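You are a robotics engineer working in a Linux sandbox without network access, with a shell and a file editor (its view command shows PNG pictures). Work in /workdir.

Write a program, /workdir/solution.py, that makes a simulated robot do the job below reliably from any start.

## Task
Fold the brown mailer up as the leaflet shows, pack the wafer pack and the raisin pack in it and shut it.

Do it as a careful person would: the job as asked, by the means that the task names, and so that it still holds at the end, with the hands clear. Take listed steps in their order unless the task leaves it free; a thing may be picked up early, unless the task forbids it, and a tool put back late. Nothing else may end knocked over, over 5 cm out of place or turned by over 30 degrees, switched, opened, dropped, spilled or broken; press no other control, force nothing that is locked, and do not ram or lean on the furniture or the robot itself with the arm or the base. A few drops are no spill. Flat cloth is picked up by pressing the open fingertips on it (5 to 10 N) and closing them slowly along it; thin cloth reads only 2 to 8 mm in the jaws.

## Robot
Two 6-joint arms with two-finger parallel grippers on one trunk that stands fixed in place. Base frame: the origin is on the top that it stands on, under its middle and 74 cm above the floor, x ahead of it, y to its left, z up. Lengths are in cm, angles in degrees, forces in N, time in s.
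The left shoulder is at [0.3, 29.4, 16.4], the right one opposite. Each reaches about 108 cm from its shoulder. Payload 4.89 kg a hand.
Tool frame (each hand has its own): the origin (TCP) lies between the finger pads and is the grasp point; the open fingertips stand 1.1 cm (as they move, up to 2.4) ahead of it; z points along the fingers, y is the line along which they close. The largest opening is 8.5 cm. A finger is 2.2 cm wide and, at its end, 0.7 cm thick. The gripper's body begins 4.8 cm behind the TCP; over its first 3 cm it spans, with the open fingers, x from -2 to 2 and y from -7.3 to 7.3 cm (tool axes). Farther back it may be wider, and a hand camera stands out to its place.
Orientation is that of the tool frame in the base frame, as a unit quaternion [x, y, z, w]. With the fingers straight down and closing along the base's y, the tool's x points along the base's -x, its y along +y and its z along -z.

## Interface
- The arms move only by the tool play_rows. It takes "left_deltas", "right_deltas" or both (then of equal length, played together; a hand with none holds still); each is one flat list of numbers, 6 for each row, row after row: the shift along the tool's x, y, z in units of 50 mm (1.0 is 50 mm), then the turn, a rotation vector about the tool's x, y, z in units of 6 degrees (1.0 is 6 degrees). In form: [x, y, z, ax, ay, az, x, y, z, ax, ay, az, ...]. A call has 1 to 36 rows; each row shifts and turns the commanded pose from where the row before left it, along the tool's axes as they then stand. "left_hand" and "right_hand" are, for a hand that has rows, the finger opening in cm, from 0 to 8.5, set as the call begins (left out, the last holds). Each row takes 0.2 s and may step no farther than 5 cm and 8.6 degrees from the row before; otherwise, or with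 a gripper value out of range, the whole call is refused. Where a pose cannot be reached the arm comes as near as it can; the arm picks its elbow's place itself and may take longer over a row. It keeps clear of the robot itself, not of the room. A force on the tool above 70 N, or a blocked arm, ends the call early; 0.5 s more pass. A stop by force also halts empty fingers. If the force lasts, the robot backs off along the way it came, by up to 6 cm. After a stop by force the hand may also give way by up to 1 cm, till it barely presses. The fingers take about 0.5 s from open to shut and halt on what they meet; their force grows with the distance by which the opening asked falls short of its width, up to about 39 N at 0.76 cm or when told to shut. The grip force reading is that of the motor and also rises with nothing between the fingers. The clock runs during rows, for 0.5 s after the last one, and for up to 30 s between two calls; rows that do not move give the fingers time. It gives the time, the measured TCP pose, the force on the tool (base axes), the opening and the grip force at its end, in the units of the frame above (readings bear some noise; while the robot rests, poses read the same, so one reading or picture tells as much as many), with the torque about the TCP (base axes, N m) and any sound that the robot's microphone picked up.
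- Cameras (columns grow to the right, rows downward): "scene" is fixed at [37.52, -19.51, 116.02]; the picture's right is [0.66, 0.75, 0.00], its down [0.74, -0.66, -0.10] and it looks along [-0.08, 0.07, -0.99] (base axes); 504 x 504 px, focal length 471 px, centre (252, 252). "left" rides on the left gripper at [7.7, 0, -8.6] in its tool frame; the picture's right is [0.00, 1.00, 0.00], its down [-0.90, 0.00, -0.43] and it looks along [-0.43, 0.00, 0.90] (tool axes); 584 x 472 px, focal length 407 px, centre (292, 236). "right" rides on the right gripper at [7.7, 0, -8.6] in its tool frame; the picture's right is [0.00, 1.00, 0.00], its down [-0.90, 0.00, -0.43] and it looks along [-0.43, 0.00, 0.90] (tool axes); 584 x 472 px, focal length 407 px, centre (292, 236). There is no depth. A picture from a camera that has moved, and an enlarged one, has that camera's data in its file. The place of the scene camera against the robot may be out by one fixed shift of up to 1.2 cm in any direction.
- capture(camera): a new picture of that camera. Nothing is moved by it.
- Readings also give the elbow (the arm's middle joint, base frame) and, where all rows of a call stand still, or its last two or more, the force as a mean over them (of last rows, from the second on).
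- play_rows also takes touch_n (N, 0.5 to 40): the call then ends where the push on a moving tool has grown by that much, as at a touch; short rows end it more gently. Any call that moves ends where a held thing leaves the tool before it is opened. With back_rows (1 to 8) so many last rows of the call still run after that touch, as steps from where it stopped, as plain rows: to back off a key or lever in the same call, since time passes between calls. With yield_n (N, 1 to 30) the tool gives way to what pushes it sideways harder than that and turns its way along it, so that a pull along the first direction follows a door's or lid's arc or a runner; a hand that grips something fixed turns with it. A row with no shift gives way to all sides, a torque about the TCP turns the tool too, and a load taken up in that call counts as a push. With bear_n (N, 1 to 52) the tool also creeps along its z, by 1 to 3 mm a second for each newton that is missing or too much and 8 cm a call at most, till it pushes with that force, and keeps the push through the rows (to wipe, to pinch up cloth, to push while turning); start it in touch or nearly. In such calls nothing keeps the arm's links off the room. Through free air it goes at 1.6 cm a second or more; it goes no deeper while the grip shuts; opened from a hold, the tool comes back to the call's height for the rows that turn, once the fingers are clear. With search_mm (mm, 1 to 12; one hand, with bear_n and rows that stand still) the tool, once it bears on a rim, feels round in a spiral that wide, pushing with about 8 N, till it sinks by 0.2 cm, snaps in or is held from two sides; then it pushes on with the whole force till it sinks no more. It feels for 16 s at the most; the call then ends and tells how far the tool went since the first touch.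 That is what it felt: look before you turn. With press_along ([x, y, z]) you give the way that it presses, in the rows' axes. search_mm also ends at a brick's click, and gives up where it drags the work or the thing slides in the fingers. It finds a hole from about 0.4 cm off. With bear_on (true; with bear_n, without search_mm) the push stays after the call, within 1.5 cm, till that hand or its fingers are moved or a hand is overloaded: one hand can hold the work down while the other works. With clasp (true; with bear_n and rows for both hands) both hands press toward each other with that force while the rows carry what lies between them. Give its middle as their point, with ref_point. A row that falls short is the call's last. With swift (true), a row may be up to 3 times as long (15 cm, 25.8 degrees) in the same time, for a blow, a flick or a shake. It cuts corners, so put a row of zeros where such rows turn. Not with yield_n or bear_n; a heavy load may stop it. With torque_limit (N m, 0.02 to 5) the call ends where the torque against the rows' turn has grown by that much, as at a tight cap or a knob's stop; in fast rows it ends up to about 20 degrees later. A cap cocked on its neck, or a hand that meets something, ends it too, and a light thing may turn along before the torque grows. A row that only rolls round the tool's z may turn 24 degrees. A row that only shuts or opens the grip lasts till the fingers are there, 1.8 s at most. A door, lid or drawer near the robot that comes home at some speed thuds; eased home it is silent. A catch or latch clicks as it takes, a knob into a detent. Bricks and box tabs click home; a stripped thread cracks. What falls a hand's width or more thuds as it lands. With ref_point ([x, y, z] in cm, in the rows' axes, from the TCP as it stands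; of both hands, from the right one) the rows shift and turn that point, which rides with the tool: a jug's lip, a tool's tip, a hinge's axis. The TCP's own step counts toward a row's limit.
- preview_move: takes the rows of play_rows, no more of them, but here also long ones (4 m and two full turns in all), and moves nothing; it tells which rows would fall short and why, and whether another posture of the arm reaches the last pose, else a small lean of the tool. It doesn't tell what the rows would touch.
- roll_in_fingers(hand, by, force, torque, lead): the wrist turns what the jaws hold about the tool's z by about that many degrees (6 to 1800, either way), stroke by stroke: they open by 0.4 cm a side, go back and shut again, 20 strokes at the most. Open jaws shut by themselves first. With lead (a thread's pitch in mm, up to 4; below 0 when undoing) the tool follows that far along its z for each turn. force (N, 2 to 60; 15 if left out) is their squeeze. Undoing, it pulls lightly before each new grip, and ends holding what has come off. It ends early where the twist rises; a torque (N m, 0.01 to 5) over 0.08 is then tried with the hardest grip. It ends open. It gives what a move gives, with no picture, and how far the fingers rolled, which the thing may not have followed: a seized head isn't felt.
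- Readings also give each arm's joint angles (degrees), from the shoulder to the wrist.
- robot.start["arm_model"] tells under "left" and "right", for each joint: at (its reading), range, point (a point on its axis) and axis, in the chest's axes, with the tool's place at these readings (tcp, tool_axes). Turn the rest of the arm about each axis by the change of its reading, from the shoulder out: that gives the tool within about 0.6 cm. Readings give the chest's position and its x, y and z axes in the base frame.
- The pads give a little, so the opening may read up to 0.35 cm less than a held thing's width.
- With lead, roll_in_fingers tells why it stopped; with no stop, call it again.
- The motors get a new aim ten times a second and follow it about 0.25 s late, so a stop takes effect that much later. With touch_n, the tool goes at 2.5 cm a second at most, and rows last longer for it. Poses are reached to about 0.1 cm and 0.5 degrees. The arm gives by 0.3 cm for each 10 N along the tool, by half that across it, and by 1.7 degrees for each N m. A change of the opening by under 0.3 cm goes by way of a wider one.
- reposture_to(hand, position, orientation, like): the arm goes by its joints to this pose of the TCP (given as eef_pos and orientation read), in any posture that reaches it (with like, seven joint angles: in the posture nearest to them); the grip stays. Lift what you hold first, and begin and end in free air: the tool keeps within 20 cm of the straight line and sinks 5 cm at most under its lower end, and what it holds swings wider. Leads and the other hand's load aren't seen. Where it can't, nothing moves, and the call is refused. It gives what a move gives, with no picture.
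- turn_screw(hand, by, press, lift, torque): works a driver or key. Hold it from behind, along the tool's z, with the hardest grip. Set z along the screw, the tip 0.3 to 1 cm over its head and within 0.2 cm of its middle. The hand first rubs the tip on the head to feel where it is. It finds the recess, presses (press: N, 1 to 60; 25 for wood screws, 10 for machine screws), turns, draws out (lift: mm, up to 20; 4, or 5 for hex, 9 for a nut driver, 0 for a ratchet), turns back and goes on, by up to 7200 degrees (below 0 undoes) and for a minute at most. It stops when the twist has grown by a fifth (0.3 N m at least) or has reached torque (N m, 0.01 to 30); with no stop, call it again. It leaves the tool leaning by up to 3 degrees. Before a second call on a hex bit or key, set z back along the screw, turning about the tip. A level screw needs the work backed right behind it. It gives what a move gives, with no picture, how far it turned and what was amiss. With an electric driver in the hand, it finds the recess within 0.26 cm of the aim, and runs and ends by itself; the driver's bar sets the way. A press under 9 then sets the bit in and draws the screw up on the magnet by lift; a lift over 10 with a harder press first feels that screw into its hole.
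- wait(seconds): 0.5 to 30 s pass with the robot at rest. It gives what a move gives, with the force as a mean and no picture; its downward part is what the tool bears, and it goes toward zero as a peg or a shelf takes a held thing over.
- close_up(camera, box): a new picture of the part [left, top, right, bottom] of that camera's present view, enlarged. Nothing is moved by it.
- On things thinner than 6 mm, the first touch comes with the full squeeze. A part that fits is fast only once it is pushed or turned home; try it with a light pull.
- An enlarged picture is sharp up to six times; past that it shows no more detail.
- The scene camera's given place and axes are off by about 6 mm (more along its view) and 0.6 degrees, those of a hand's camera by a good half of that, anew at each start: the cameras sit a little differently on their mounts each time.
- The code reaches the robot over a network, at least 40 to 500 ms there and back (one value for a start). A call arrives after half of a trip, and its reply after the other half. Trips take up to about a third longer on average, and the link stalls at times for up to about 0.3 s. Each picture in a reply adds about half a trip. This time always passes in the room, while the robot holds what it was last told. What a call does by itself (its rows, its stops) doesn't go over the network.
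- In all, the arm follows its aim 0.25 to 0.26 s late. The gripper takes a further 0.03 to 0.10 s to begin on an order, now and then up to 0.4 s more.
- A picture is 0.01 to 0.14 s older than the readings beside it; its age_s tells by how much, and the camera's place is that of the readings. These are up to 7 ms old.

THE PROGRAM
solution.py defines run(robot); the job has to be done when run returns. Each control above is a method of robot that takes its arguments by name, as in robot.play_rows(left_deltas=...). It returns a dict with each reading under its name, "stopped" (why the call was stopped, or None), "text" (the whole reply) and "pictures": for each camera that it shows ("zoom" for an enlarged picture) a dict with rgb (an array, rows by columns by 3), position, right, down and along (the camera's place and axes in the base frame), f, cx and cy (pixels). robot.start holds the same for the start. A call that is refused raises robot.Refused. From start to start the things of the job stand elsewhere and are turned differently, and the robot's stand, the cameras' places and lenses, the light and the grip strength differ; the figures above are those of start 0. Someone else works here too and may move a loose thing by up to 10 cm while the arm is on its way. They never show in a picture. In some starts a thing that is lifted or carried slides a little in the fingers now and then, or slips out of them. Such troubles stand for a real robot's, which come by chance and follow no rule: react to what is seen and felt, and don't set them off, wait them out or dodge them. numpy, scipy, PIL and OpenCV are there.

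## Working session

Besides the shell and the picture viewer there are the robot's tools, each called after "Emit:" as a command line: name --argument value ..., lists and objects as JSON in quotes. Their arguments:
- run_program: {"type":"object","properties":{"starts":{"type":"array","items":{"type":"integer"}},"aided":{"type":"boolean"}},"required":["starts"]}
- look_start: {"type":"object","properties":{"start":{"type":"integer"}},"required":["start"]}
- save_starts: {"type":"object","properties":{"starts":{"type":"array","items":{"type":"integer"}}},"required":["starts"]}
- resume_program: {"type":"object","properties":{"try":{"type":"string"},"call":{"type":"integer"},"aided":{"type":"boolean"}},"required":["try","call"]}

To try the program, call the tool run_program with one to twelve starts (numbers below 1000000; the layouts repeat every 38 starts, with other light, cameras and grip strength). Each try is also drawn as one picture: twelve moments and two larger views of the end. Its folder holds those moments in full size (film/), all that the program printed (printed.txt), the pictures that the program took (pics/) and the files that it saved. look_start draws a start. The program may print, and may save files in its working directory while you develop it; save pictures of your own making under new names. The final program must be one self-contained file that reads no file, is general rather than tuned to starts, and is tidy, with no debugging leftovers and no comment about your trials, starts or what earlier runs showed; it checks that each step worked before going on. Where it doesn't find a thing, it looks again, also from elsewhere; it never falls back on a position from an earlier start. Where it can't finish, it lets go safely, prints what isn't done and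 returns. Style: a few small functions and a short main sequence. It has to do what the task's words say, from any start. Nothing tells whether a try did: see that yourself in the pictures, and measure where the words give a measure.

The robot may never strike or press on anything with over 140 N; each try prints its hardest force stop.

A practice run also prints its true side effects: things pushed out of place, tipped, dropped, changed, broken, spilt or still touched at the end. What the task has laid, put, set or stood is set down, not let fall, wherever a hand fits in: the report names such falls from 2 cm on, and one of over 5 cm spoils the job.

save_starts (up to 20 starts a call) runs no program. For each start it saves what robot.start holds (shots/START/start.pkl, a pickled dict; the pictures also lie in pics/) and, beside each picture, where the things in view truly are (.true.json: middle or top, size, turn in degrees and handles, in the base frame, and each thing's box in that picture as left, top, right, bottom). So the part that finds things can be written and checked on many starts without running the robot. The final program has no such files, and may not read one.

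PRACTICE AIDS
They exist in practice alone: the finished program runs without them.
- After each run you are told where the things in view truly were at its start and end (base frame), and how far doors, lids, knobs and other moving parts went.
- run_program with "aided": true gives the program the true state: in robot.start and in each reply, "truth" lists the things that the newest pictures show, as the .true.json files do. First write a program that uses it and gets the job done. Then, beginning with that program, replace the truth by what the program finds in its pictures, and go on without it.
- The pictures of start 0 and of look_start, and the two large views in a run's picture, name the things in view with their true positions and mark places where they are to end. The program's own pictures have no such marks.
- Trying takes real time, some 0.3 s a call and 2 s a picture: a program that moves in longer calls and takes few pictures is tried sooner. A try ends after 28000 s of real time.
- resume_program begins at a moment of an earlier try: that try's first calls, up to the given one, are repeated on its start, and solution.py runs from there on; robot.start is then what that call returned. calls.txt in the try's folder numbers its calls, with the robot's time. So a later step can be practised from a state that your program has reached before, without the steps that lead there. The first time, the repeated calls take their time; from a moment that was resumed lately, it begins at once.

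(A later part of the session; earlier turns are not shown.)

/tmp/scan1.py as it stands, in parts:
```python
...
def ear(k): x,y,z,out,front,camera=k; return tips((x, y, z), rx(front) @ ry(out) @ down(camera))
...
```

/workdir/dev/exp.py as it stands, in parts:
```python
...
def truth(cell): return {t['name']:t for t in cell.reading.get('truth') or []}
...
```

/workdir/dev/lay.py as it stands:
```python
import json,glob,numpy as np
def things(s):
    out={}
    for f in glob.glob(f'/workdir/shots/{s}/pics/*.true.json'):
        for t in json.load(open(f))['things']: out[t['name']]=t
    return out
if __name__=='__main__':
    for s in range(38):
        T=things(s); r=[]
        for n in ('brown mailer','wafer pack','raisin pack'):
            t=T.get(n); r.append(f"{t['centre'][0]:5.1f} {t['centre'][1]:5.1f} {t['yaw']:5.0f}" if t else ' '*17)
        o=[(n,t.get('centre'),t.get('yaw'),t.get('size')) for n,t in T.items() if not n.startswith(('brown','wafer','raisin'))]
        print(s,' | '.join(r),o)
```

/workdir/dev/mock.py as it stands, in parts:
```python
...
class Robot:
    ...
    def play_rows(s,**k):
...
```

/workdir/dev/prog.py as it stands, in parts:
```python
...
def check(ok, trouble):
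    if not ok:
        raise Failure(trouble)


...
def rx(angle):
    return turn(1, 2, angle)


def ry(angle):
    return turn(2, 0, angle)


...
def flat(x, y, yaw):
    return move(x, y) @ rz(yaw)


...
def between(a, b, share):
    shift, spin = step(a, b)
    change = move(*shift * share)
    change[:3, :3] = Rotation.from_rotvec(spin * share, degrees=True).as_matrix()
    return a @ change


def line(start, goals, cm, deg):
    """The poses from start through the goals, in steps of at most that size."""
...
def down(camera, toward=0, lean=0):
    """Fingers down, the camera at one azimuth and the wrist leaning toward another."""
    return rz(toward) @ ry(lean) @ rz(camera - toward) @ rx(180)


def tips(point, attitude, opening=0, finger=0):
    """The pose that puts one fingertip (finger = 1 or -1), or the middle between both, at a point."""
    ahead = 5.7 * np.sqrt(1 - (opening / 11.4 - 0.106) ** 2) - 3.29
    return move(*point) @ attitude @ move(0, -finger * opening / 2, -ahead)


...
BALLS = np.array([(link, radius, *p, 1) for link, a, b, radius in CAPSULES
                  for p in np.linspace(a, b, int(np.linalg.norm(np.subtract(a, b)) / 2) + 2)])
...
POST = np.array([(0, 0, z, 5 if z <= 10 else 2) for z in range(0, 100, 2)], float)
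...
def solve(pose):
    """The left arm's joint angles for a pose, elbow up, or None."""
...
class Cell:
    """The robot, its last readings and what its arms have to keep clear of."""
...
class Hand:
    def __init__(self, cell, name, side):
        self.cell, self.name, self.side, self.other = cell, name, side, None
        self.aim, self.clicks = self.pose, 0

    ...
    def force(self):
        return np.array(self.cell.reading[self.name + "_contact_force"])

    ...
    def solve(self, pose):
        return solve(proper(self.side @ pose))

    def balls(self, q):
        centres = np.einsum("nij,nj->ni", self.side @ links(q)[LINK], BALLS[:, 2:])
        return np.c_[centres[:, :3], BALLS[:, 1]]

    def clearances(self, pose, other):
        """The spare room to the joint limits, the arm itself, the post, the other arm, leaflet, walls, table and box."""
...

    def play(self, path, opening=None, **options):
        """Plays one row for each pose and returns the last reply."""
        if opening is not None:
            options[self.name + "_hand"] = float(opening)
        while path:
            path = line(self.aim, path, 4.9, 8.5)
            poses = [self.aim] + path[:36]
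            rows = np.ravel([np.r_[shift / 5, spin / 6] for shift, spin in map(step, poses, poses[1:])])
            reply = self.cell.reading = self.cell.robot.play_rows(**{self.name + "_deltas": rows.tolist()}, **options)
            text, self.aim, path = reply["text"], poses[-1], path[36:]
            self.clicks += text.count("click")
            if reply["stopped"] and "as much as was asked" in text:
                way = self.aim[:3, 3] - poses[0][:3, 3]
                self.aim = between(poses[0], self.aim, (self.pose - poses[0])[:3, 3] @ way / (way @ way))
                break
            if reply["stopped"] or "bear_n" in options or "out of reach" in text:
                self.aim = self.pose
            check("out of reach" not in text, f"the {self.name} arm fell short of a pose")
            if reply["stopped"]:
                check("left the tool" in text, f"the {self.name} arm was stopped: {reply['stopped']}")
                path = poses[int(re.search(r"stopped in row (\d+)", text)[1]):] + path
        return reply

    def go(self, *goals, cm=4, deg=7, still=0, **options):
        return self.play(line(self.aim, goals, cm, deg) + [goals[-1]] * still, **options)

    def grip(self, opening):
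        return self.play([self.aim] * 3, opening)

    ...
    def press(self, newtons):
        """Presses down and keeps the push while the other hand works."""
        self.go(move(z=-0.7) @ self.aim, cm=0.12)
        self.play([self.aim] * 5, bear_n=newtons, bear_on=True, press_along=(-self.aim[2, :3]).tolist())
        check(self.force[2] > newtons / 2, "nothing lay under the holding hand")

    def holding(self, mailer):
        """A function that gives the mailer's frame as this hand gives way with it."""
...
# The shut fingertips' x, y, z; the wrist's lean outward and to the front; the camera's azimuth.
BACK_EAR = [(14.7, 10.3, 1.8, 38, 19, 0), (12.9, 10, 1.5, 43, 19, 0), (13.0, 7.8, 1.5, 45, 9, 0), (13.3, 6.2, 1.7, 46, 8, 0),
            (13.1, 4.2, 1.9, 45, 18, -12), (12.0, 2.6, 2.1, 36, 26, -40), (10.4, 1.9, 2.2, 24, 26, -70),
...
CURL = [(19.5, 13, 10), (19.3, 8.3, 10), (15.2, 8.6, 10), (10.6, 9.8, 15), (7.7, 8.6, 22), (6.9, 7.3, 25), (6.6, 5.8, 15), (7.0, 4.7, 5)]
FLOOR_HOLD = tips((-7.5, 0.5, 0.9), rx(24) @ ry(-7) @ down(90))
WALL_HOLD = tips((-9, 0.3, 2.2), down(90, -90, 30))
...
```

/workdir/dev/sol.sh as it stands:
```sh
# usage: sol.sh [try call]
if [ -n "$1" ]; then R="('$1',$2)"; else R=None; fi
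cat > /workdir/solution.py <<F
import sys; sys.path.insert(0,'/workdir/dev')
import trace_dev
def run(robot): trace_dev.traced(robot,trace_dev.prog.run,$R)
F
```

```bash
cd /workdir && python - <<'E'
import pickle,numpy as np
rec=pickle.load(open('runs/080_start71/replies.pkl','rb'))
for n in range(143,183):
    name,k,r=rec[n]
    print(n,r['right_eef_pos'],r['right_contact_force'],r['right_ft_torque'],r['left_contact_force'],r['left_ft_torque'])
print(rec[177][2]['text'])
E
```

```text
143 [21.71, -25.54, 2.91] [-1.7, -0.3, 7.0] [0.01, 0.03, 0.02] [-3.6, 4.1, 37.9] [0.28, 0.31, -0.06]
144 [21.73, -25.54, 2.86] [-7.4, -2.5, 41.8] [0.04, 0.19, 0.0] [-4.2, 3.3, 37.7] [0.28, 0.29, -0.04]
145 [21.74, -25.54, 2.86] [-7.4, -2.5, 41.3] [0.0, 0.17, 0.03] [-0.1, -0.4, 0.8] [-0.03, -0.04, -0.01]
146 [21.75, -25.54, 2.86] [-6.8, -1.7, 41.3] [-0.01, 0.2, 0.01] [-0.7, 0.1, -0.6] [0.03, 0.01, 0.01]
147 [21.75, -25.54, 2.86] [-6.4, -2.5, 42.7] [0.02, 0.17, 0.04] [-0.3, -0.9, -0.2] [0.02, 0.0, -0.02]
148 [22.03, -25.74, 2.84] [0.7, -8.8, 38.7] [-0.13, -0.01, -0.04] [-0.5, -0.2, -0.2] [-0.02, 0.0, -0.02]
149 [21.99, -25.65, 2.84] [-0.8, -3.8, 39.3] [-0.05, 0.01, 0.04] [5.7, 3.5, 0.8] [0.07, -0.09, 0.02]
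150 [21.98, -25.64, 2.84] [-1.9, -4.9, 38.7] [-0.05, 0.04, 0.03] [3.5, 1.8, 1.6] [0.04, -0.04, 0.01]
151 [21.99, -25.63, 2.84] [-1.4, -4.2, 39.4] [-0.04, 0.0, 0.0] [0.1, -0.3, -0.3] [0.0, -0.01, 0.0]
152 [21.99, -25.63, 2.84] [-1.0, -2.6, 38.3] [-0.04, 0.01, -0.02] [0.3, 0.6, 0.1] [0.01, 0.03, 0.04]
153 [21.99, -25.62, 2.84] [-1.1, -3.8, 38.2] [-0.04, 0.03, 0.05] [-0.6, 0.3, 0.3] [0.04, -0.01, 0.01]
154 [21.99, -25.62, 2.84] [-0.8, -3.3, 39.4] [-0.01, 0.04, -0.01] [0.3, 2.0, 0.1] [0.0, 0.01, 0.01]
155 [21.99, -25.62, 2.84] [-0.5, -4.6, 38.6] [-0.02, -0.01, 0.02] [-1.5, 0.7, 0.3] [-0.01, 0.06, -0.04]
156 [21.99, -25.61, 2.84] [-1.7, -3.9, 37.9] [0.0, 0.02, 0.03] [-0.5, 0.3, -0.2] [-0.01, -0.01, -0.02]
157 [22.0, -25.61, 2.84] [-0.4, -4.0, 39.2] [0.0, 0.01, 0.01] [-0.1, 0.1, -0.7] [-0.02, 0.0, 0.0]
158 [22.0, -25.61, 2.84] [-0.5, -3.4, 38.8] [-0.02, 0.03, 0.02] [-0.4, 0.8, 0.3] [0.01, -0.02, -0.02]
159 [22.0, -25.61, 2.84] [-1.3, -2.3, 37.9] [-0.01, -0.01, 0.01] [0.2, 0.0, 0.1] [0.01, -0.02, 0.0]
160 [22.0, -25.6, 2.84] [-0.6, -4.4, 37.6] [0.01, 0.0, -0.01] [0.2, 0.5, -0.4] [0.0, -0.01, 0.02]
161 [22.0, -25.6, 2.84] [-1.8, -3.1, 39.0] [0.01, 0.02, 0.06] [0.7, -0.9, 0.8] [-0.04, 0.02, -0.04]
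162 [22.0, -25.6, 2.84] [-0.6, -2.5, 38.8] [-0.02, 0.0, -0.03] [-0.9, 0.0, 2.7] [0.08, -0.01, 0.02]
163 [22.0, -25.6, 2.84] [0.4, -3.0, 38.3] [-0.01, 0.0, -0.01] [-1.0, 10.4, 4.4] [0.37, 0.03, -0.06]
164 [22.0, -25.61, 2.84] [-0.6, -3.1, 38.5] [0.0, 0.0, 0.03] [-1.3, 18.0, 4.7] [0.53, 0.08, -0.17]
165 [22.02, -25.67, 2.84] [-0.2, -7.0, 38.8] [-0.11, 0.01, 0.03] [-6.1, 7.2, 10.6] [0.43, 0.25, 0.05]
166 [22.02, -25.67, 2.84] [-0.2, -5.6, 39.3] [-0.1, 0.01, -0.01] [0.1, -0.6, -0.4] [0.02, -0.04, 0.04]
167 [22.02, -25.66, 2.84] [0.4, -5.8, 37.9] [-0.04, -0.01, 0.02] [-0.4, 0.1, 0.3] [0.02, -0.01, 0.02]
168 [22.02, -25.65, 2.84] [-0.1, -5.2, 38.5] [-0.07, 0.01, 0.02] [0.1, 0.5, 0.6] [0.06, -0.01, -0.03]
169 [22.02, -25.65, 2.84] [-0.1, -4.4, 38.4] [-0.07, 0.0, 0.02] [0.8, 0.5, 1.9] [0.04, -0.02, -0.02]
170 [22.02, -25.64, 2.84] [0.3, -4.3, 38.0] [-0.05, -0.06, -0.01] [-0.6, 0.1, 0.2] [0.01, -0.01, 0.0]
171 [22.02, -25.64, 2.84] [-0.6, -3.5, 39.6] [-0.02, -0.06, 0.0] [0.2, 0.1, 0.2] [0.0, 0.01, -0.01]
172 [22.02, -25.63, 2.84] [1.4, -3.0, 39.7] [0.01, -0.05, -0.03] [0.3, 1.1, -0.8] [-0.03, -0.02, -0.01]
173 [22.02, -25.63, 2.84] [0.9, -4.3, 38.3] [-0.02, -0.02, 0.01] [0.1, -5.3, 3.0] [-0.17, -0.07, -0.1]
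174 [22.04, -25.56, 2.84] [0.7, -1.4, 39.4] [0.02, -0.04, 0.02] [-0.6, -2.8, 7.5] [-0.19, -0.12, -0.04]
175 [22.04, -25.53, 2.84] [0.5, -0.5, 38.7] [0.09, -0.04, 0.01] [1.3, -7.8, 4.8] [-0.26, -0.05, -0.12]
176 [22.03, -25.5, 2.83] [1.0, 1.8, 39.3] [0.07, -0.01, 0.0] [0.9, -9.4, 4.3] [-0.2, -0.07, -0.11]
177 [22.03, -25.54, 2.9] [1.0, 0.0, 3.6] [-0.03, -0.08, -0.01] [-1.3, 0.2, 0.5] [0.23, 0.01, -0.11]
178 [22.03, -25.53, 2.89] [0.5, -0.1, 5.1] [-0.02, -0.04, 0.01] [0.5, -1.0, 0.1] [-0.06, 0.01, 0.03]
179 [22.03, -25.51, 2.88] [0.3, -0.9, 6.1] [-0.04, -0.01, -0.02] [0.6, -0.3, 0.6] [0.03, 0.02, 0.02]
180 [22.03, -25.51, 2.88] [-0.1, -0.6, 5.5] [-0.06, 0.0, -0.03] [0.2, 0.6, 0.7] [0.02, -0.01, -0.02]
181 [22.03, -25.51, 2.88] [0.9, -0.9, 5.4] [-0.02, -0.01, 0.01] [-0.2, 1.0, 0.1] [-0.02, 0.01, 0.0]
182 [22.08, -25.48, 3.01] [0.5, 0.7, 3.2] [-0.01, 0.01, 0.01] [-0.6, 0.1, -0.7] [-0.02, -0.02, 0.01]
time_s: 380.1
left_eef_pos: [21.41, -8.74, 6.33]
left_orientation: [1.0, 0.018, -0.001, 0.001]
left_contact_force: [-1.3, 0.2, 0.5]
left_ft_torque: [0.23, 0.01, -0.11]
left_opening: 0.92
left_finger_force: 40.6
left_joint angles: [58.4, 16.9, 0.0, 115.6, 132.7, 89.8, -119.5]
left_elbow: [11.87, 31.02, 57.36]
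right_eef_pos: [22.03, -25.54, 2.9]
right_orientation: [-0.013, 0.977, 0.055, -0.207]
right_contact_force: [1.0, 0.0, 3.6]
right_ft_torque: [-0.03, -0.08, -0.01]
right_opening: 0.0
right_finger_force: 32.7
right_joint angles: [1.3, -12.9, 0.0, 150.3, 113.5, 83.6, -1.5]
right_elbow: [-3.46, -41.7, 57.77]
left joints allow a turn about the tool's z of: [50.0, -290.0]
chest position: [-0.01, -0.01, 16.4]
chest axes: [[1.0, 0.0001, 0.0], [-0.0001, 1.0, 0.0], [0.0, 0.0, 1.0]]
stops so far: 1, the hardest at 70 N
stopped in row 1 (right hand): the force on the tool passed its limit at 70 N (the readings are from after the stop); the commanded pose is now the measured one
```

```bash
cd /workdir && ls runs/080_start71/film; grep -n "BACK_EAR =" -A5 dev/prog_076.py; grep -n "FLOOR_HOLD =" dev/prog_076.py
```

```text
00_0s.png
01_23s.png
02_54s.png
03_75s.png
04_96s.png
05_122s.png
06_151s.png
07_194s.png
08_236s.png
09_278s.png
10_348s.png
11_396s.png
874:BACK_EAR = [(14.7, 11, 1.8, 38, 10, 0), (12.9, 11, 1.5, 43, 9, 0), (13.0, 7.8, 1.5, 45, 6, 0), (13.3, 6.2, 1.7, 46, 8, 0),
875-            (13.1, 4.2, 1.9, 45, 18, -12), (12.0, 2.6, 2.1, 36, 26, -40), (10.4, 1.9, 2.2, 24, 26, -70),
876-            (8.8, 1.9, 2.2, 18, 25, -90), (7.3, 2.5, 2.2, 18, 23, -90), (6.4, 3.8, 2.2, 18, 22, -90)]
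877-FRONT_EAR = [(10.6, -10.6, 1.3, 5, 24, -90), (11.0, -8.8, 1.3, 5, 24, -90), (12.8, -6.9, 1.3, 10, 20, -90),
878-             (13.3, -4.8, 1.4, 16, 14, -90), (12.4, -2.8, 1.6, 20, 6, -90), (10.2, -2.0, 2.4, 20, 0, -90),
879-             (9, -1.9, 3, 18, -2, -90), (7.5, -2.3, 3, 17, -4, -90), (6.6, -3.3, 3, 17, -6, -90)]
884:FLOOR_HOLD = tips((-6.5, -1, 0.9), rx(12) @ ry(-25) @ down(-90))
```

```bash
cd /workdir && cat dev/exp.py; python - <<'E'
import pickle,numpy as np
rec=pickle.load(open('runs/080_start71/replies.pkl','rb'))
for n in range(173,178): print(n,{k:(np.round(v,3).tolist() if k.endswith('deltas') and len(v)<20 else '...' if k.endswith('deltas') else v) for k,v in rec[n][1].items()})
E
sed -n 1,6p runs/080_start71/calls.txt; tail -12 runs/080_start71/calls.txt; grep -n "^18[0-9] \|^19[0-9] " runs/076_start5/log.txt | cut -c1-160
```

```text
"""helpers for experiments on a resumed state (aided)"""
import sys; sys.path.insert(0,'/workdir/dev')
import prog
from prog import *
np.set_printoptions(precision=2,suppress=True,linewidth=200)
def truth(cell): return {t['name']:t for t in cell.reading.get('truth') or []}
def frame(cell):
    M=truth(cell)['brown mailer']; return flat(*M['centre'][:2],M['yaw'])
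def angle(cell,name): return truth(cell)['brown mailer '+name]['now']
def tip(hand,flap):
    o=hand.opening; ahead = 5.7 * np.sqrt(1 - (o / 11.4 - 0.106) ** 2) - 3.29
    c=[(inv(flap.crease)@hand.pose@np.array([0,sy*o/2,ahead,1]))[[0,2]] for sy in(1,-1)]
    return max(c,key=lambda p:p[0])
def show(tag,hand,flap,name='front wall'):
    F=flap.crease[:3,:3].T@hand.force; M=truth(hand.cell)['brown mailer']
    print(tag,'tip',tip(hand,flap),'F',F[[0,2]].round(1),'a',angle(hand.cell,name),M['centre'][:2],M['yaw'])
173 {'left_deltas': '...'}
174 {'left_deltas': [-0.0, 0.027, 0.02, 0.417, 0.0, 0.0, -0.0, 0.028, 0.019, 0.417, 0.0, -0.0], 'left_hand': 3.2}
175 {'left_deltas': [0.005, -0.014, 0.047, -0.0, 0.0, 0.0], 'left_hand': 2.2}
176 {'left_deltas': [0.0, -0.006, 0.036, 0.0, 0.0, 0.0], 'left_hand': 1.4}
177 {'left_deltas': [-0.002, -0.006, 0.026, -0.0, -0.0, 0.0], 'left_hand': 0.0}
1 4.2 s play_rows
2 5.0 s play_rows
3 8.2 s play_rows
4 9.0 s play_rows
5 9.1 s capture
6 9.3 s capture
174 376.7 s play_rows
175 378.0 s play_rows
176 379.2 s play_rows
177 380.1 s play_rows
178 381.5 s play_rows
179 382.5 s play_rows
180 386.9 s play_rows
181 387.7 s play_rows
182 389.9 s play_rows
183 390.9 s play_rows
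184 395.3 s play_rows
185 396.1 s play_rows
201:180 fold_side>roll_side   r:27.5,11.8,11.4 F1,0,2 o5.02 | liw=54 lwt=11 low=84 lfe=88 
202:181 fold_side>roll_side wait   | 
203:182 fold_side>roll_side   r:26.5,-2.6,16.4 F-0,-0,-1 o5.02 | liw=29 lwt=1 
204:183 fold_side>roll_side   r:26.2,-5.7,10.2 F0,-0,0 o4.31 | low=42 lfe=84 
205:184 fold_side>roll_side   r:27.1,2.7,11.2 F-0,-0,0 o4.29 | liw=34 lwt=3 low=75 lfe=86 
206:185 fold_side>roll_side   r:27.5,6.8,6.8 F1,3,3 o4.34 | lwt=16 liw=119 low=88 lfe=89 
207:186 fold_side>roll_side   r:27.5,7.0,6.7 F1,2,4 o3.2 | liw=132 low=90 
208:187 fold_side>roll_side   r:27.5,7.2,6.5 F2,7,6 o2.29 | lwt=27 liw=130 
209:188 fold_side>roll_side   r:27.5,7.2,6.3 F2,8,4 o1.29 | lwt=43 liw=127 
210:189 fold_side>roll_side   r:27.5,7.1,6.2 F-1,-3,0 o0.96 | lwt=53 liw=125 !! left-tool 1
211:190 fold_side>roll_side   r:27.5,7.1,6.2 F0,-0,3 o0.94 | lwt=57 liw=122 
212:191 seat_tabs>grip   r:27.5,7.1,6.0 F1,2,2 o1.99 | lwt=46 
213:192 fold_side>seat_tabs   r:25.1,7.4,5.2 F1,4,1 o2.01 | 
214:193 seat_tabs>grip   r:25.1,7.3,5.2 F1,-0,0 o0.94 | lwt=57 
215:194 seat_tabs>grip   r:25.1,7.4,5.2 F1,4,-0 o1.08 | lwt=55 
216:195 fold_side>seat_tabs   r:25.2,7.4,4.5 F-0,-0,6 o1.0 | liw=120 lwt=58 
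217:196 fold_side>seat_tabs   r:25.2,7.4,4.2 F-1,-1,4 o0.97 | 
218:197 fold_side>seat_tabs   r:25.2,7.4,3.9 F0,1,1 o1.08 | !! left-tool 3
219:198 fold_side>seat_tabs   r:25.2,7.3,3.7 F2,3,2 o1.13 | 
220:199 fold_side>seat_tabs   r:25.2,7.3,3.5 F-0,-0,10 o1.07 | liw=113 lwt=66 
```

```bash
cd /workdir && cat > solution.py <<'E'
import sys; sys.path.insert(0,'/workdir/dev')
from exp import *
def run(robot):
    cell=Cell(robot); L,R=cell.hands
    def p(o,rows=[0,0,0.026,0,0,0]):
        r=cell.reading=robot.play_rows(left_deltas=rows,left_hand=o)
        T=truth(cell); M=T['brown mailer']
        print(o,r['time_s'],r['left_opening'],r['left_finger_force'],r['left_contact_force'],r['right_contact_force'],M['centre'],M['yaw'],(r['stopped'] or '')[:90])
        if r['right_contact_force'][2]<20:
            R.aim=R.pose; R.play([R.aim]*5,bear_n=40,bear_on=True,press_along=(-R.aim[2,:3]).tolist()); print(' repress',R.force)
    z=[0]*6
    p(0.0)
    for o in (1.4,0.0,1.4,0.6,0.0,1.4,0.0,2.0,0.0,1.4,0.6,1.4,0.3): p(o,z*2)
E
```

```text
(no output)
```

Emit:
resume_program --try "runs/080_start71" --call 176 --aided true

```text
start 71: the program ran to its end; ended at 397 s after 14 calls; force stops 0; side effects: mailer is still touched; mailer left dust is still touched; mailer right side is still touched; mailer right inner is still touched; picture: runs/081_start71/film.png
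truly, at the start (base frame, cm): brown mailer middle [0.9, 17.6, 0.2], turned -107.0 degrees; wafer pack middle [29.2, 49.3, 0.9], turned 37.0 degrees; brown mailer inside top [1.3, 17.5, 0.3], turned -107.0 degrees; raisin pack middle [7.9, -20.4, 0.9], turned 50.0 degrees; mailer leaflet middle [46.0, 3.1, 13.3], turned -89.0 degrees; brown mailer tuck flap middle [25.5, 10.2, 0.2], turned to -0.0 degrees (shut 90.0, open 0.0)
truly, at the end (base frame, cm): brown mailer middle [21.2, -17.7, 0.2], turned 90.0 degrees; wafer pack middle [29.2, 49.3, 0.9], turned 37.0 degrees; brown mailer inside top [20.8, -17.7, 0.3], turned 90.0 degrees; raisin pack middle [28.1, -45.2, 0.9], turned 60.0 degrees; brown mailer right wall top middle [21.2, -8.7, 6.6], turned to 56.6 degrees (shut 90.0, open 0.0); brown mailer right inner wall middle [21.2, -9.0, 3.7], turned to 122.6 degrees (shut 90.0, open 0.0); brown mailer right outer wall middle [21.2, -8.4, 3.3], turned to 90.5 degrees (shut 90.0, open 0.0); brown mailer right front ear middle [24.8, -8.7, 3.5], turned to 90.0 degrees (shut 90.0, open 0.0); brown mailer right back ear middle [18.1, -8.7, 3.1], turned to 90.0 degrees (shut 90.0, open 0.0); brown mailer left outer wall middle [21.3, -30.2, 0.2], turned to 0.4 degrees (shut 90.0, open 0.0); brown mailer left back ear middle [14.3, -28.8, 3.2], turned to -35.1 degrees (shut 90.0, open 0.0); brown mailer left wall top middle [21.3, -33.7, 0.2], turned to -0.0 degrees (shut 90.0, open 0.0); brown mailer right lid wing middle [14.6, -7.2, 11.9], turned to -1.4 degrees (shut 90.0, open 0.0); brown mailer front wall middle [27.3, -17.7, 3.2], turned to 82.5 degrees (shut 90.0, open 0.0); brown mailer back wall middle [15.7, -17.7, 3.3], turned to 91.4 degrees (shut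 90.0, open 0.0); brown mailer left lid wing middle [14.8, -28.2, 11.9], turned to 1.8 degrees (shut 90.0, open 0.0)
truly, parts that move: brown mailer tuck flap turns from 90 (shut) to 0 (open) degrees: -0 at the start, -0 to 0.8 on the way, 0.8 at the end; brown mailer right wall top turns from 90 (shut) to 0 (open) degrees: -1.3 at the start, -1.3 to 56.8 on the way, 56.6 at the end; brown mailer right inner wall turns from 90 (shut) to 0 (open) degrees: 1.5 at the start, 0.9 to 133.4 on the way, 122.6 at the end; brown mailer right outer wall turns from 90 (shut) to 0 (open) degrees: -0 at the start, -0.1 to 90.5 on the way, 90.5 at the end; brown mailer right front ear turns from 90 (shut) to 0 (open) degrees: -34.1 at the start, -34.1 to 142.9 on the way, 90 at the end; brown mailer right back ear turns from 90 (shut) to 0 (open) degrees: -35.2 at the start, -35.2 to 172 on the way, 90 at the end; brown mailer front wall turns from 90 (shut) to 0 (open) degrees: 92.7 at the start, 80.5 to 92.7 on the way, 82.5 at the end; brown mailer right lid wing turns from 90 (shut) to 0 (open) degrees: 0.6 at the start, -1.4 to 0.6 on the way, -1.4 at the end
0.0 380.5 0.95 40.8 [2.9, -9.3, 4.3] [0.8, 1.1, 39.4] [21.3, -17.7, 0.2] 90.0 
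1.4 382.3 1.43 1.8 [-1.3, -3.6, -0.4] [0.4, 1.5, 39.2] [21.3, -17.7, 0.2] 90.0 
0.0 383.5 0.91 40.5 [-0.7, -0.8, 0.2] [0.0, 1.5, 38.4] [21.3, -17.7, 0.2] 90.0 
1.4 384.7 1.38 2.0 [-0.1, -3.8, 0.1] [0.2, 2.0, 39.2] [21.3, -17.7, 0.2] 90.0 
0.6 385.8 1.06 18.6 [-1.4, -1.9, -0.7] [0.8, 1.4, 39.1] [21.3, -17.7, 0.2] 90.0 
0.0 387.0 0.91 38.8 [0.2, -0.4, -0.2] [-0.2, 2.2, 39.9] [21.3, -17.7, 0.2] 90.0 
1.4 388.6 1.39 1.9 [-0.3, -3.0, -0.1] [-0.6, 0.6, 39.2] [21.3, -17.7, 0.2] 90.0 
0.0 389.8 0.95 40.6 [1.2, -1.0, 0.8] [0.5, 2.0, 38.5] [21.3, -17.7, 0.2] 90.0 
2.0 390.9 1.99 0.1 [-1.8, -2.0, 0.6] [0.0, 1.8, 39.2] [21.3, -17.7, 0.2] 90.0 
0.0 392.1 0.91 40.6 [0.7, -1.4, 0.5] [-0.5, 2.7, 38.6] [21.2, -17.7, 0.2] 90.0 
1.4 393.1 1.45 2.5 [0.5, -4.5, -1.1] [1.0, 1.9, 38.6] [21.2, -17.7, 0.2] 90.0 
0.6 394.3 1.0 21.8 [-0.4, -3.2, 0.2] [0.3, 1.8, 38.8] [21.2, -17.7, 0.2] 90.0 
1.4 395.4 1.39 1.5 [-0.1, -2.3, 1.7] [0.2, 2.2, 39.4] [21.2, -17.7, 0.2] 90.0 
0.3 396.6 0.9 30.0 [-0.7, -0.1, 0.2] [-0.1, 1.5, 39.0] [21.2, -17.7, 0.2] 90.0
```

```bash
cd /tmp && cat > /tmp/scan3.py <<'E'
from scan1 import *
for p in ((21.3,-17.5,92),(20.5,-17.7,92),(22,-17.5,91)):
  M=flat(*p); o=Rr.balls(Rr.solve(M@FLOOR_HOLD)); print(p)
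  for k in [(14.7,10.3,1.8,38,19,0),(14.7,11.2,1.8,38,19,0),(14.7,11.2,1.8,38,24,0),(12.9,11,1.5,43,19,0),(12.9,11,1.5,43,14,0),(14.7,11.2,1.8,38,19,-20),(14.7,11.2,1.8,38,14,-20)]:
    q=L.solve(M@ear(k)); B=L.balls(q); d=np.linalg.norm(B[:,None,:3]-POST[None,:,:3],axis=2)-B[:,None,3]-POST[None,:,3]; i,j=np.unravel_index(d.argmin(),d.shape)
    print('  ',k,L.clearances(M@ear(k),o)[:6],BALLS[i,:5],POST[j])
E
python /tmp/scan3.py
```

```text
(21.3, -17.5, 92)
   (14.7, 10.3, 1.8, 38, 19, 0) [ 7.2  2.7 -0.5 15.7 17.4 36.5] [ 5.   2.2  0.  -4.3 -6.3] [ 0.  0. 10.  5.]
   (14.7, 11.2, 1.8, 38, 19, 0) [ 6.8  2.4 -1.3 15.5 18.  37. ] [ 5.   2.2  0.  -4.3 -6.3] [ 0.  0. 10.  5.]
   (14.7, 11.2, 1.8, 38, 24, 0) [ 7.3  2.7 -0.7 15.6 17.4 36.2] [ 5.   2.2  0.  -4.3 -6.3] [ 0.  0. 10.  5.]
   (12.9, 11, 1.5, 43, 19, 0) [ 7.2  2.9 -1.4 14.4 16.7 36.8] [ 5.   2.2  0.  -4.3 -6.3] [0. 0. 8. 5.]
   (12.9, 11, 1.5, 43, 14, 0) [ 7.   2.8 -2.1 14.3 17.2 37.5] [ 5.   2.2  0.  -4.3 -6.3] [0. 0. 8. 5.]
   (14.7, 11.2, 1.8, 38, 19, -20) [ 6.8  2.4 -1.  15.5 18.  37. ] [ 5.   2.2  0.  -4.3 -6.3] [0. 0. 8. 5.]
   (14.7, 11.2, 1.8, 38, 14, -20) [ 6.4  2.3 -1.6 15.5 18.6 37.7] [ 5.   2.2  0.  -4.3 -6.3] [0. 0. 8. 5.]
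(20.5, -17.7, 92)
   (14.7, 10.3, 1.8, 38, 19, 0) [ 7.1  2.6 -1.3 15.4 17.9 36.9] [ 5.   2.2  0.  -4.3 -6.3] [ 0.  0. 10.  5.]
   (14.7, 11.2, 1.8, 38, 19, 0) [ 6.7  2.4 -2.2 15.2 18.2 37.3] [ 5.   2.2  0.  -4.3 -6.3] [ 0.  0. 10.  5.]
   (14.7, 11.2, 1.8, 38, 24, 0) [ 7.2  2.7 -1.5 15.3 17.6 36.6] [ 5.   2.2  0.  -4.3 -6.3] [ 0.  0. 10.  5.]
   (12.9, 11, 1.5, 43, 19, 0) [ 7.3  2.9 -2.3 14.  16.8 37.1] [ 5.   2.2  0.  -4.3 -6.3] [0. 0. 8. 5.]
   (12.9, 11, 1.5, 43, 14, 0) [ 7.1  2.9 -2.9 14.  17.4 37.8] [ 5.   2.2  0.  -4.3 -6.3] [0. 0. 8. 5.]
   (14.7, 11.2, 1.8, 38, 19, -20) [ 6.7  2.4 -1.8 15.2 18.2 37.3] [ 5.   2.2  0.  -4.3 -6.3] [0. 0. 8. 5.]
   (14.7, 11.2, 1.8, 38, 14, -20) [ 6.5  2.3 -2.4 15.2 18.8 38. ] [ 5.   2.2  0.  -4.3 -6.3] [0. 0. 8. 5.]
(22, -17.5, 91)
   (14.7, 10.3, 1.8, 38, 19, 0) [ 7.7  3.   0.6 16.  16.4 35.9] [ 5.   2.2  0.  -4.3 -6.3] [ 0.  0. 10.  5.]
   (14.7, 11.2, 1.8, 38, 19, 0) [ 7.2  2.7 -0.3 15.8 17.2 36.4] [ 5.   2.2  0.  -4.3 -6.3] [ 0.  0. 10.  5.]
   (14.7, 11.2, 1.8, 38, 24, 0) [ 7.9  3.1  0.4 15.9 16.6 35.6] [ 5.   2.2  0.  -4.3 -6.3] [ 0.  0. 10.  5.]
   (12.9, 11, 1.5, 43, 19, 0) [ 7.5  3.  -0.4 14.7 16.3 36.3] [ 5.   2.2  0.  -4.3 -6.3] [0. 0. 8. 5.]
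   (12.9, 11, 1.5, 43, 14, 0) [ 7.1  2.8 -1.1 14.6 16.9 37. ] [ 5.   2.2  0.  -4.3 -6.3] [0. 0. 8. 5.]
   (14.7, 11.2, 1.8, 38, 19, -20) [ 7.2  2.7  0.  15.7 17.6 36.4] [ 5.   2.2  0.  -4.3 -6.3] [0. 0. 8. 5.]
   (14.7, 11.2, 1.8, 38, 14, -20) [ 6.6  2.4 -0.5 15.8 18.2 37.2] [ 5.   2.2  0.  -4.3 -6.3] [0. 0. 8. 5.]
```

```bash
cd /workdir && python - <<'E'
s=open('dev/prog.py').read()
s=s.replace("FLOOR_HOLD = tips((-7.5, 0.5, 0.9), rx(24) @ ry(-7) @ down(90))","FLOOR_HOLD = tips((-7.5, 0.5, 0.9), rx(24) @ ry(-3) @ down(90))")
s=s.replace("BACK_EAR = [(14.7, 10.3, 1.8, 38, 19, 0), (12.9, 10, 1.5, 43, 19, 0), (13.0, 7.8, 1.5, 45, 9, 0),","BACK_EAR = [(14.7, 11.2, 1.8, 38, 25, 0), (12.9, 11.2, 1.5, 43, 25, 0), (13.0, 7.8, 1.5, 45, 9, 0),")
old=s[s.index("    def play(self, path"):s.index("    def go(self, *goals")]
new='''    def play(self, path, opening=None, **options):
        """Plays one row for each pose and returns the last reply. Goes on after a jolt that stops the other, holding hand."""
        if opening is not None:
            options[self.name + "_hand"] = float(opening)
        self.load, jolts = 0, 0
        while path:
            path = line(self.aim, path, 4.9, 8.5)
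            poses = [self.aim] + path[:36]
            rows = np.ravel([np.r_[shift / 5, spin / 6] for shift, spin in map(step, poses, poses[1:])])
            reply = self.cell.reading = self.cell.robot.play_rows(**{self.name + "_deltas": rows.tolist()}, **options)
            text, stop, self.aim, path = reply["text"], reply["stopped"], poses[-1], path[36:]
            self.clicks += text.count("click")
            if stop and "as much as was asked" in stop:
                way = self.aim[:3, 3] - poses[0][:3, 3]
                self.aim = between(poses[0], self.aim, (self.pose - poses[0])[:3, 3] @ way / (way @ way))
                break
            if stop or "bear_n" in options or "out of reach" in text:
                self.aim = self.pose
            check("out of reach" not in text, f"the {self.name} arm fell short of a pose")
            if stop and "left the tool" not in stop:
                jolts, self.other.aim = jolts + 1, self.other.pose
                check(f"{self.other.name} hand" in stop and self.other.load and jolts < 3, stop)
                self.other.press(self.other.load)
            if stop:
                path = poses[int(re.search(r"row (\\d+)", stop)[1]):] + path
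        return reply

'''
s=s.replace(old,new)
s=s.replace("self.aim, self.clicks = self.pose, 0","self.aim, self.clicks, self.load = self.pose, 0, 0")
s=s.replace("""        check(self.force[2] > newtons / 2, "nothing lay under the holding hand")
""","""        check(self.force[2] > newtons / 2, "nothing lay under the holding hand")
        self.load = newtons
""")
open('dev/prog.py','w').write(s)
import pickle
rec=pickle.load(open('runs/080_start71/replies.pkl','rb'))
print({r['stopped'] for n,k,r in rec if r.get('stopped')})
E
grep -h "left-tool" -c runs/07*/log.txt | head -3; python - <<'E'
import pickle,glob
S=set()
for f in glob.glob('/workdir/runs/*/replies.pkl'):
    for n,k,r in pickle.load(open(f,'rb')):
        if r.get('stopped'): S.add(r['stopped'][15:200])
print(S)
E
bash dev/sol.sh 079_start71 140; python dev/mock.py 33
```

```text
{"stopped in row 7 (left hand): the force on the tool changed by as much as was asked; the commanded pose now lies on the row's line, as far along as the tool got", "stopped in row 8 (left hand): the force on the tool changed by as much as was asked; the commanded pose now lies on the row's line, as far along as the tool got", "stopped in row 5 (right hand): the force on the tool changed by as much as was asked; the commanded pose now lies on the row's line, as far along as the tool got", 'stopped in row 1 (right hand): the force on the tool passed its limit at 70 N (the readings are from after the stop); the commanded pose is now the measured one'}
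0
0
2
{"10 (left hand): the force on the tool changed by as much as was asked; the commanded pose now lies on the row's line, as far along as the tool got", "3 (left hand): the force on the tool changed by as much as was asked; the commanded pose now lies on the row's line, as far along as the tool got", '14 (right hand): the arm was blocked (upper arm on something outside); the commanded pose is now the measured one', "6 (right hand): the force on the tool changed by as much as was asked; the commanded pose now lies on the row's line, as far along as the tool got", "9 (left hand): the force on the tool changed by as much as was asked; the commanded pose now lies on the row's line, as far along as the tool got", "6 (left hand): the force on the tool changed by as much as was asked; the commanded pose now lies on the row's line, as far along as the tool got", "4 (left hand): the force on the tool changed by as much as was asked; the commanded pose now lies on the row's line, as far along as the tool got", '1 (right hand): the held thing left the tool; the commanded pose is now the measured one', '3 (right hand): the held thing left the tool; the commanded pose is now the measured one', '1 (right hand): the force on the tool passed its limit at 70 N (the readings are from after the stop); the commanded pose is now the measured one', "5 (left hand): the force on the tool changed by as much as was asked; the commanded pose now lies on the row's line, as far along as the tool got", '7 (right hand): the force on the tool passed its limit at 70 N (the readings are from after the stop); the commanded pose is now the measured one', "5 (right hand): the force on the tool changed by as much as was asked; the commanded pose now lies on the row's line, as far along as the tool got",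 "8 (right hand): the force on the tool changed by as much as was asked; the commanded pose now lies on the row's line, as far along as the tool got", '14 (left hand): the arm was blocked (upper arm on something outside); the commanded pose is now the measured one', "7 (left hand): the force on the tool changed by as much as was asked; the commanded pose now lies on the row's line, as far along as the tool got", "8 (left hand): the force on the tool changed by as much as was asked; the commanded pose now lies on the row's line, as far along as the tool got"}
33 ok x-29..52 750s 280 calls cpu 16 DRAGl(-5,15)@0/90 rP:r15 DRAGl(-1,6)@3/72 wB:l30 rB:r8 | drag_blank>make_way>travel:r:other=-1.7 raise_back_wall>overbend:r:other=-2.0 hold>travel:r:lid=-1.8 hold>press:r:lid=-1.8 fold_ears:l:post=-0.9 take_over>rest>travel:r:lid=-1.8 slide_box:l:lid=-2.0 slide_box>press:l:lid=-1.3
```

Emit:
resume_program --try "runs/079_start71" --call 140 --aided true

```text
start 71: the program ran to its end; ended at 550 s after 128 calls; force stops 0; side effects: none; picture: runs/082_start71/film.png
truly, at the start (base frame, cm): brown mailer middle [0.9, 17.6, 0.2], turned -107.0 degrees; wafer pack middle [29.2, 49.3, 0.9], turned 37.0 degrees; brown mailer inside top [1.3, 17.5, 0.3], turned -107.0 degrees; raisin pack middle [7.9, -20.4, 0.9], turned 50.0 degrees; mailer leaflet middle [46.0, 3.1, 13.3], turned -89.0 degrees; brown mailer tuck flap middle [25.5, 10.2, 0.2], turned to -0.0 degrees (shut 90.0, open 0.0)
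truly, at the end (base frame, cm): brown mailer middle [24.2, 16.1, 0.2], turned 74.0 degrees; wafer pack middle [29.2, 49.3, 0.9], turned 37.0 degrees; brown mailer inside top [23.9, 16.2, 0.3], turned 74.0 degrees; raisin pack middle [28.1, -45.2, 0.9], turned 60.0 degrees; brown mailer right lid wing middle [20.3, 28.2, 11.7], turned to 0.8 degrees (shut 90.0, open 0.0); brown mailer tuck flap middle [15.0, 18.7, 19.6], turned to 0.7 degrees (shut 90.0, open 0.0); brown mailer right wall top middle [26.7, 24.8, 6.5], turned to 82.0 degrees (shut 90.0, open 0.0); brown mailer lid middle [17.4, 18.1, 11.7], turned to -18.4 degrees (shut 90.0, open 0.0); brown mailer right front ear middle [30.1, 23.8, 3.4], turned to 89.5 degrees (shut 90.0, open 0.0); brown mailer right outer wall middle [26.8, 25.1, 3.3], turned to 89.6 degrees (shut 90.0, open 0.0); brown mailer right inner wall middle [26.6, 24.4, 3.5], turned to 97.3 degrees (shut 90.0, open 0.0); brown mailer right back ear middle [23.7, 25.6, 3.1], turned to 89.5 degrees (shut 90.0, open 0.0); brown mailer front wall middle [30.0, 14.5, 3.3], turned to 83.7 degrees (shut 90.0, open 0.0); brown mailer back wall middle [18.9, 17.6, 3.3], turned to 91.1 degrees (shut 90.0, open 0.0); brown mailer left lid wing middle [14.5, 8.0, 11.7], turned to 0.1 degrees (shut 90.0, open 0.0); mailer leaflet middle [46.0, 3.1, 13.3], turned -89.0 degrees
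truly, parts that move: brown mailer tuck flap turns from 90 (shut) to 0 (open) degrees: -0 at the start, -0 to 0.8 on the way, 0.7 at the end; brown mailer right wall top turns from 90 (shut) to 0 (open) degrees: -1.3 at the start, -1.3 to 83.3 on the way, 82 at the end; brown mailer right inner wall turns from 90 (shut) to 0 (open) degrees: 1.5 at the start, 1 to 133.4 on the way, 97.3 at the end; brown mailer right outer wall turns from 90 (shut) to 0 (open) degrees: -0 at the start, -0.1 to 90.5 on the way, 89.6 at the end; brown mailer right front ear turns from 90 (shut) to 0 (open) degrees: -34.1 at the start, -34.1 to 154.2 on the way, 89.5 at the end; brown mailer right back ear turns from 90 (shut) to 0 (open) degrees: -35.2 at the start, -35.2 to 164.2 on the way, 89.5 at the end; brown mailer front wall turns from 90 (shut) to 0 (open) degrees: 92.7 at the start, 80.3 to 92.7 on the way, 83.7 at the end; brown mailer right lid wing turns from 90 (shut) to 0 (open) degrees: 0.6 at the start, 0.1 to 0.8 on the way, 0.8 at the end
[127-140] 295s raise_front_wall lbe=-35 fw=93 rfe=-34 lfe=-34
[141-144] 314s hold bw=94
[145-145] 315s 
[146-157] 344s fold_side>fold_ears rbe=92 bw=92 rfe=86 fw=81
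[158-177] 381s fold_side>roll_side M(20.8,-17.8,0.2,93) riw=128 rwt=48 rfe=89 row=89 rbe=90
[178-197] 409s fold_side>seat_tabs rwt=83 riw=97 fw=82
[198-203] 424s take_over
[204-206] 431s slide_box M(21.1,15.9,0.2,91)
[207-218] 460s fold_side>fold_ears lbe=89
FAILED at call 260 Failure('a flap could not be lifted') @ fold_box:1169>fold_side:1007>roll_side:965>scoop:740
[219-260] 534s fold_side>roll_side M(21.2,16.1,0.2,90) liw=25 lwt=-0 low=0
Not done: folding the mailer, packing it, shutting it (a flap could not be lifted)
[261-268] 550s let_go M(24.2,16.1,0.2,74)
```

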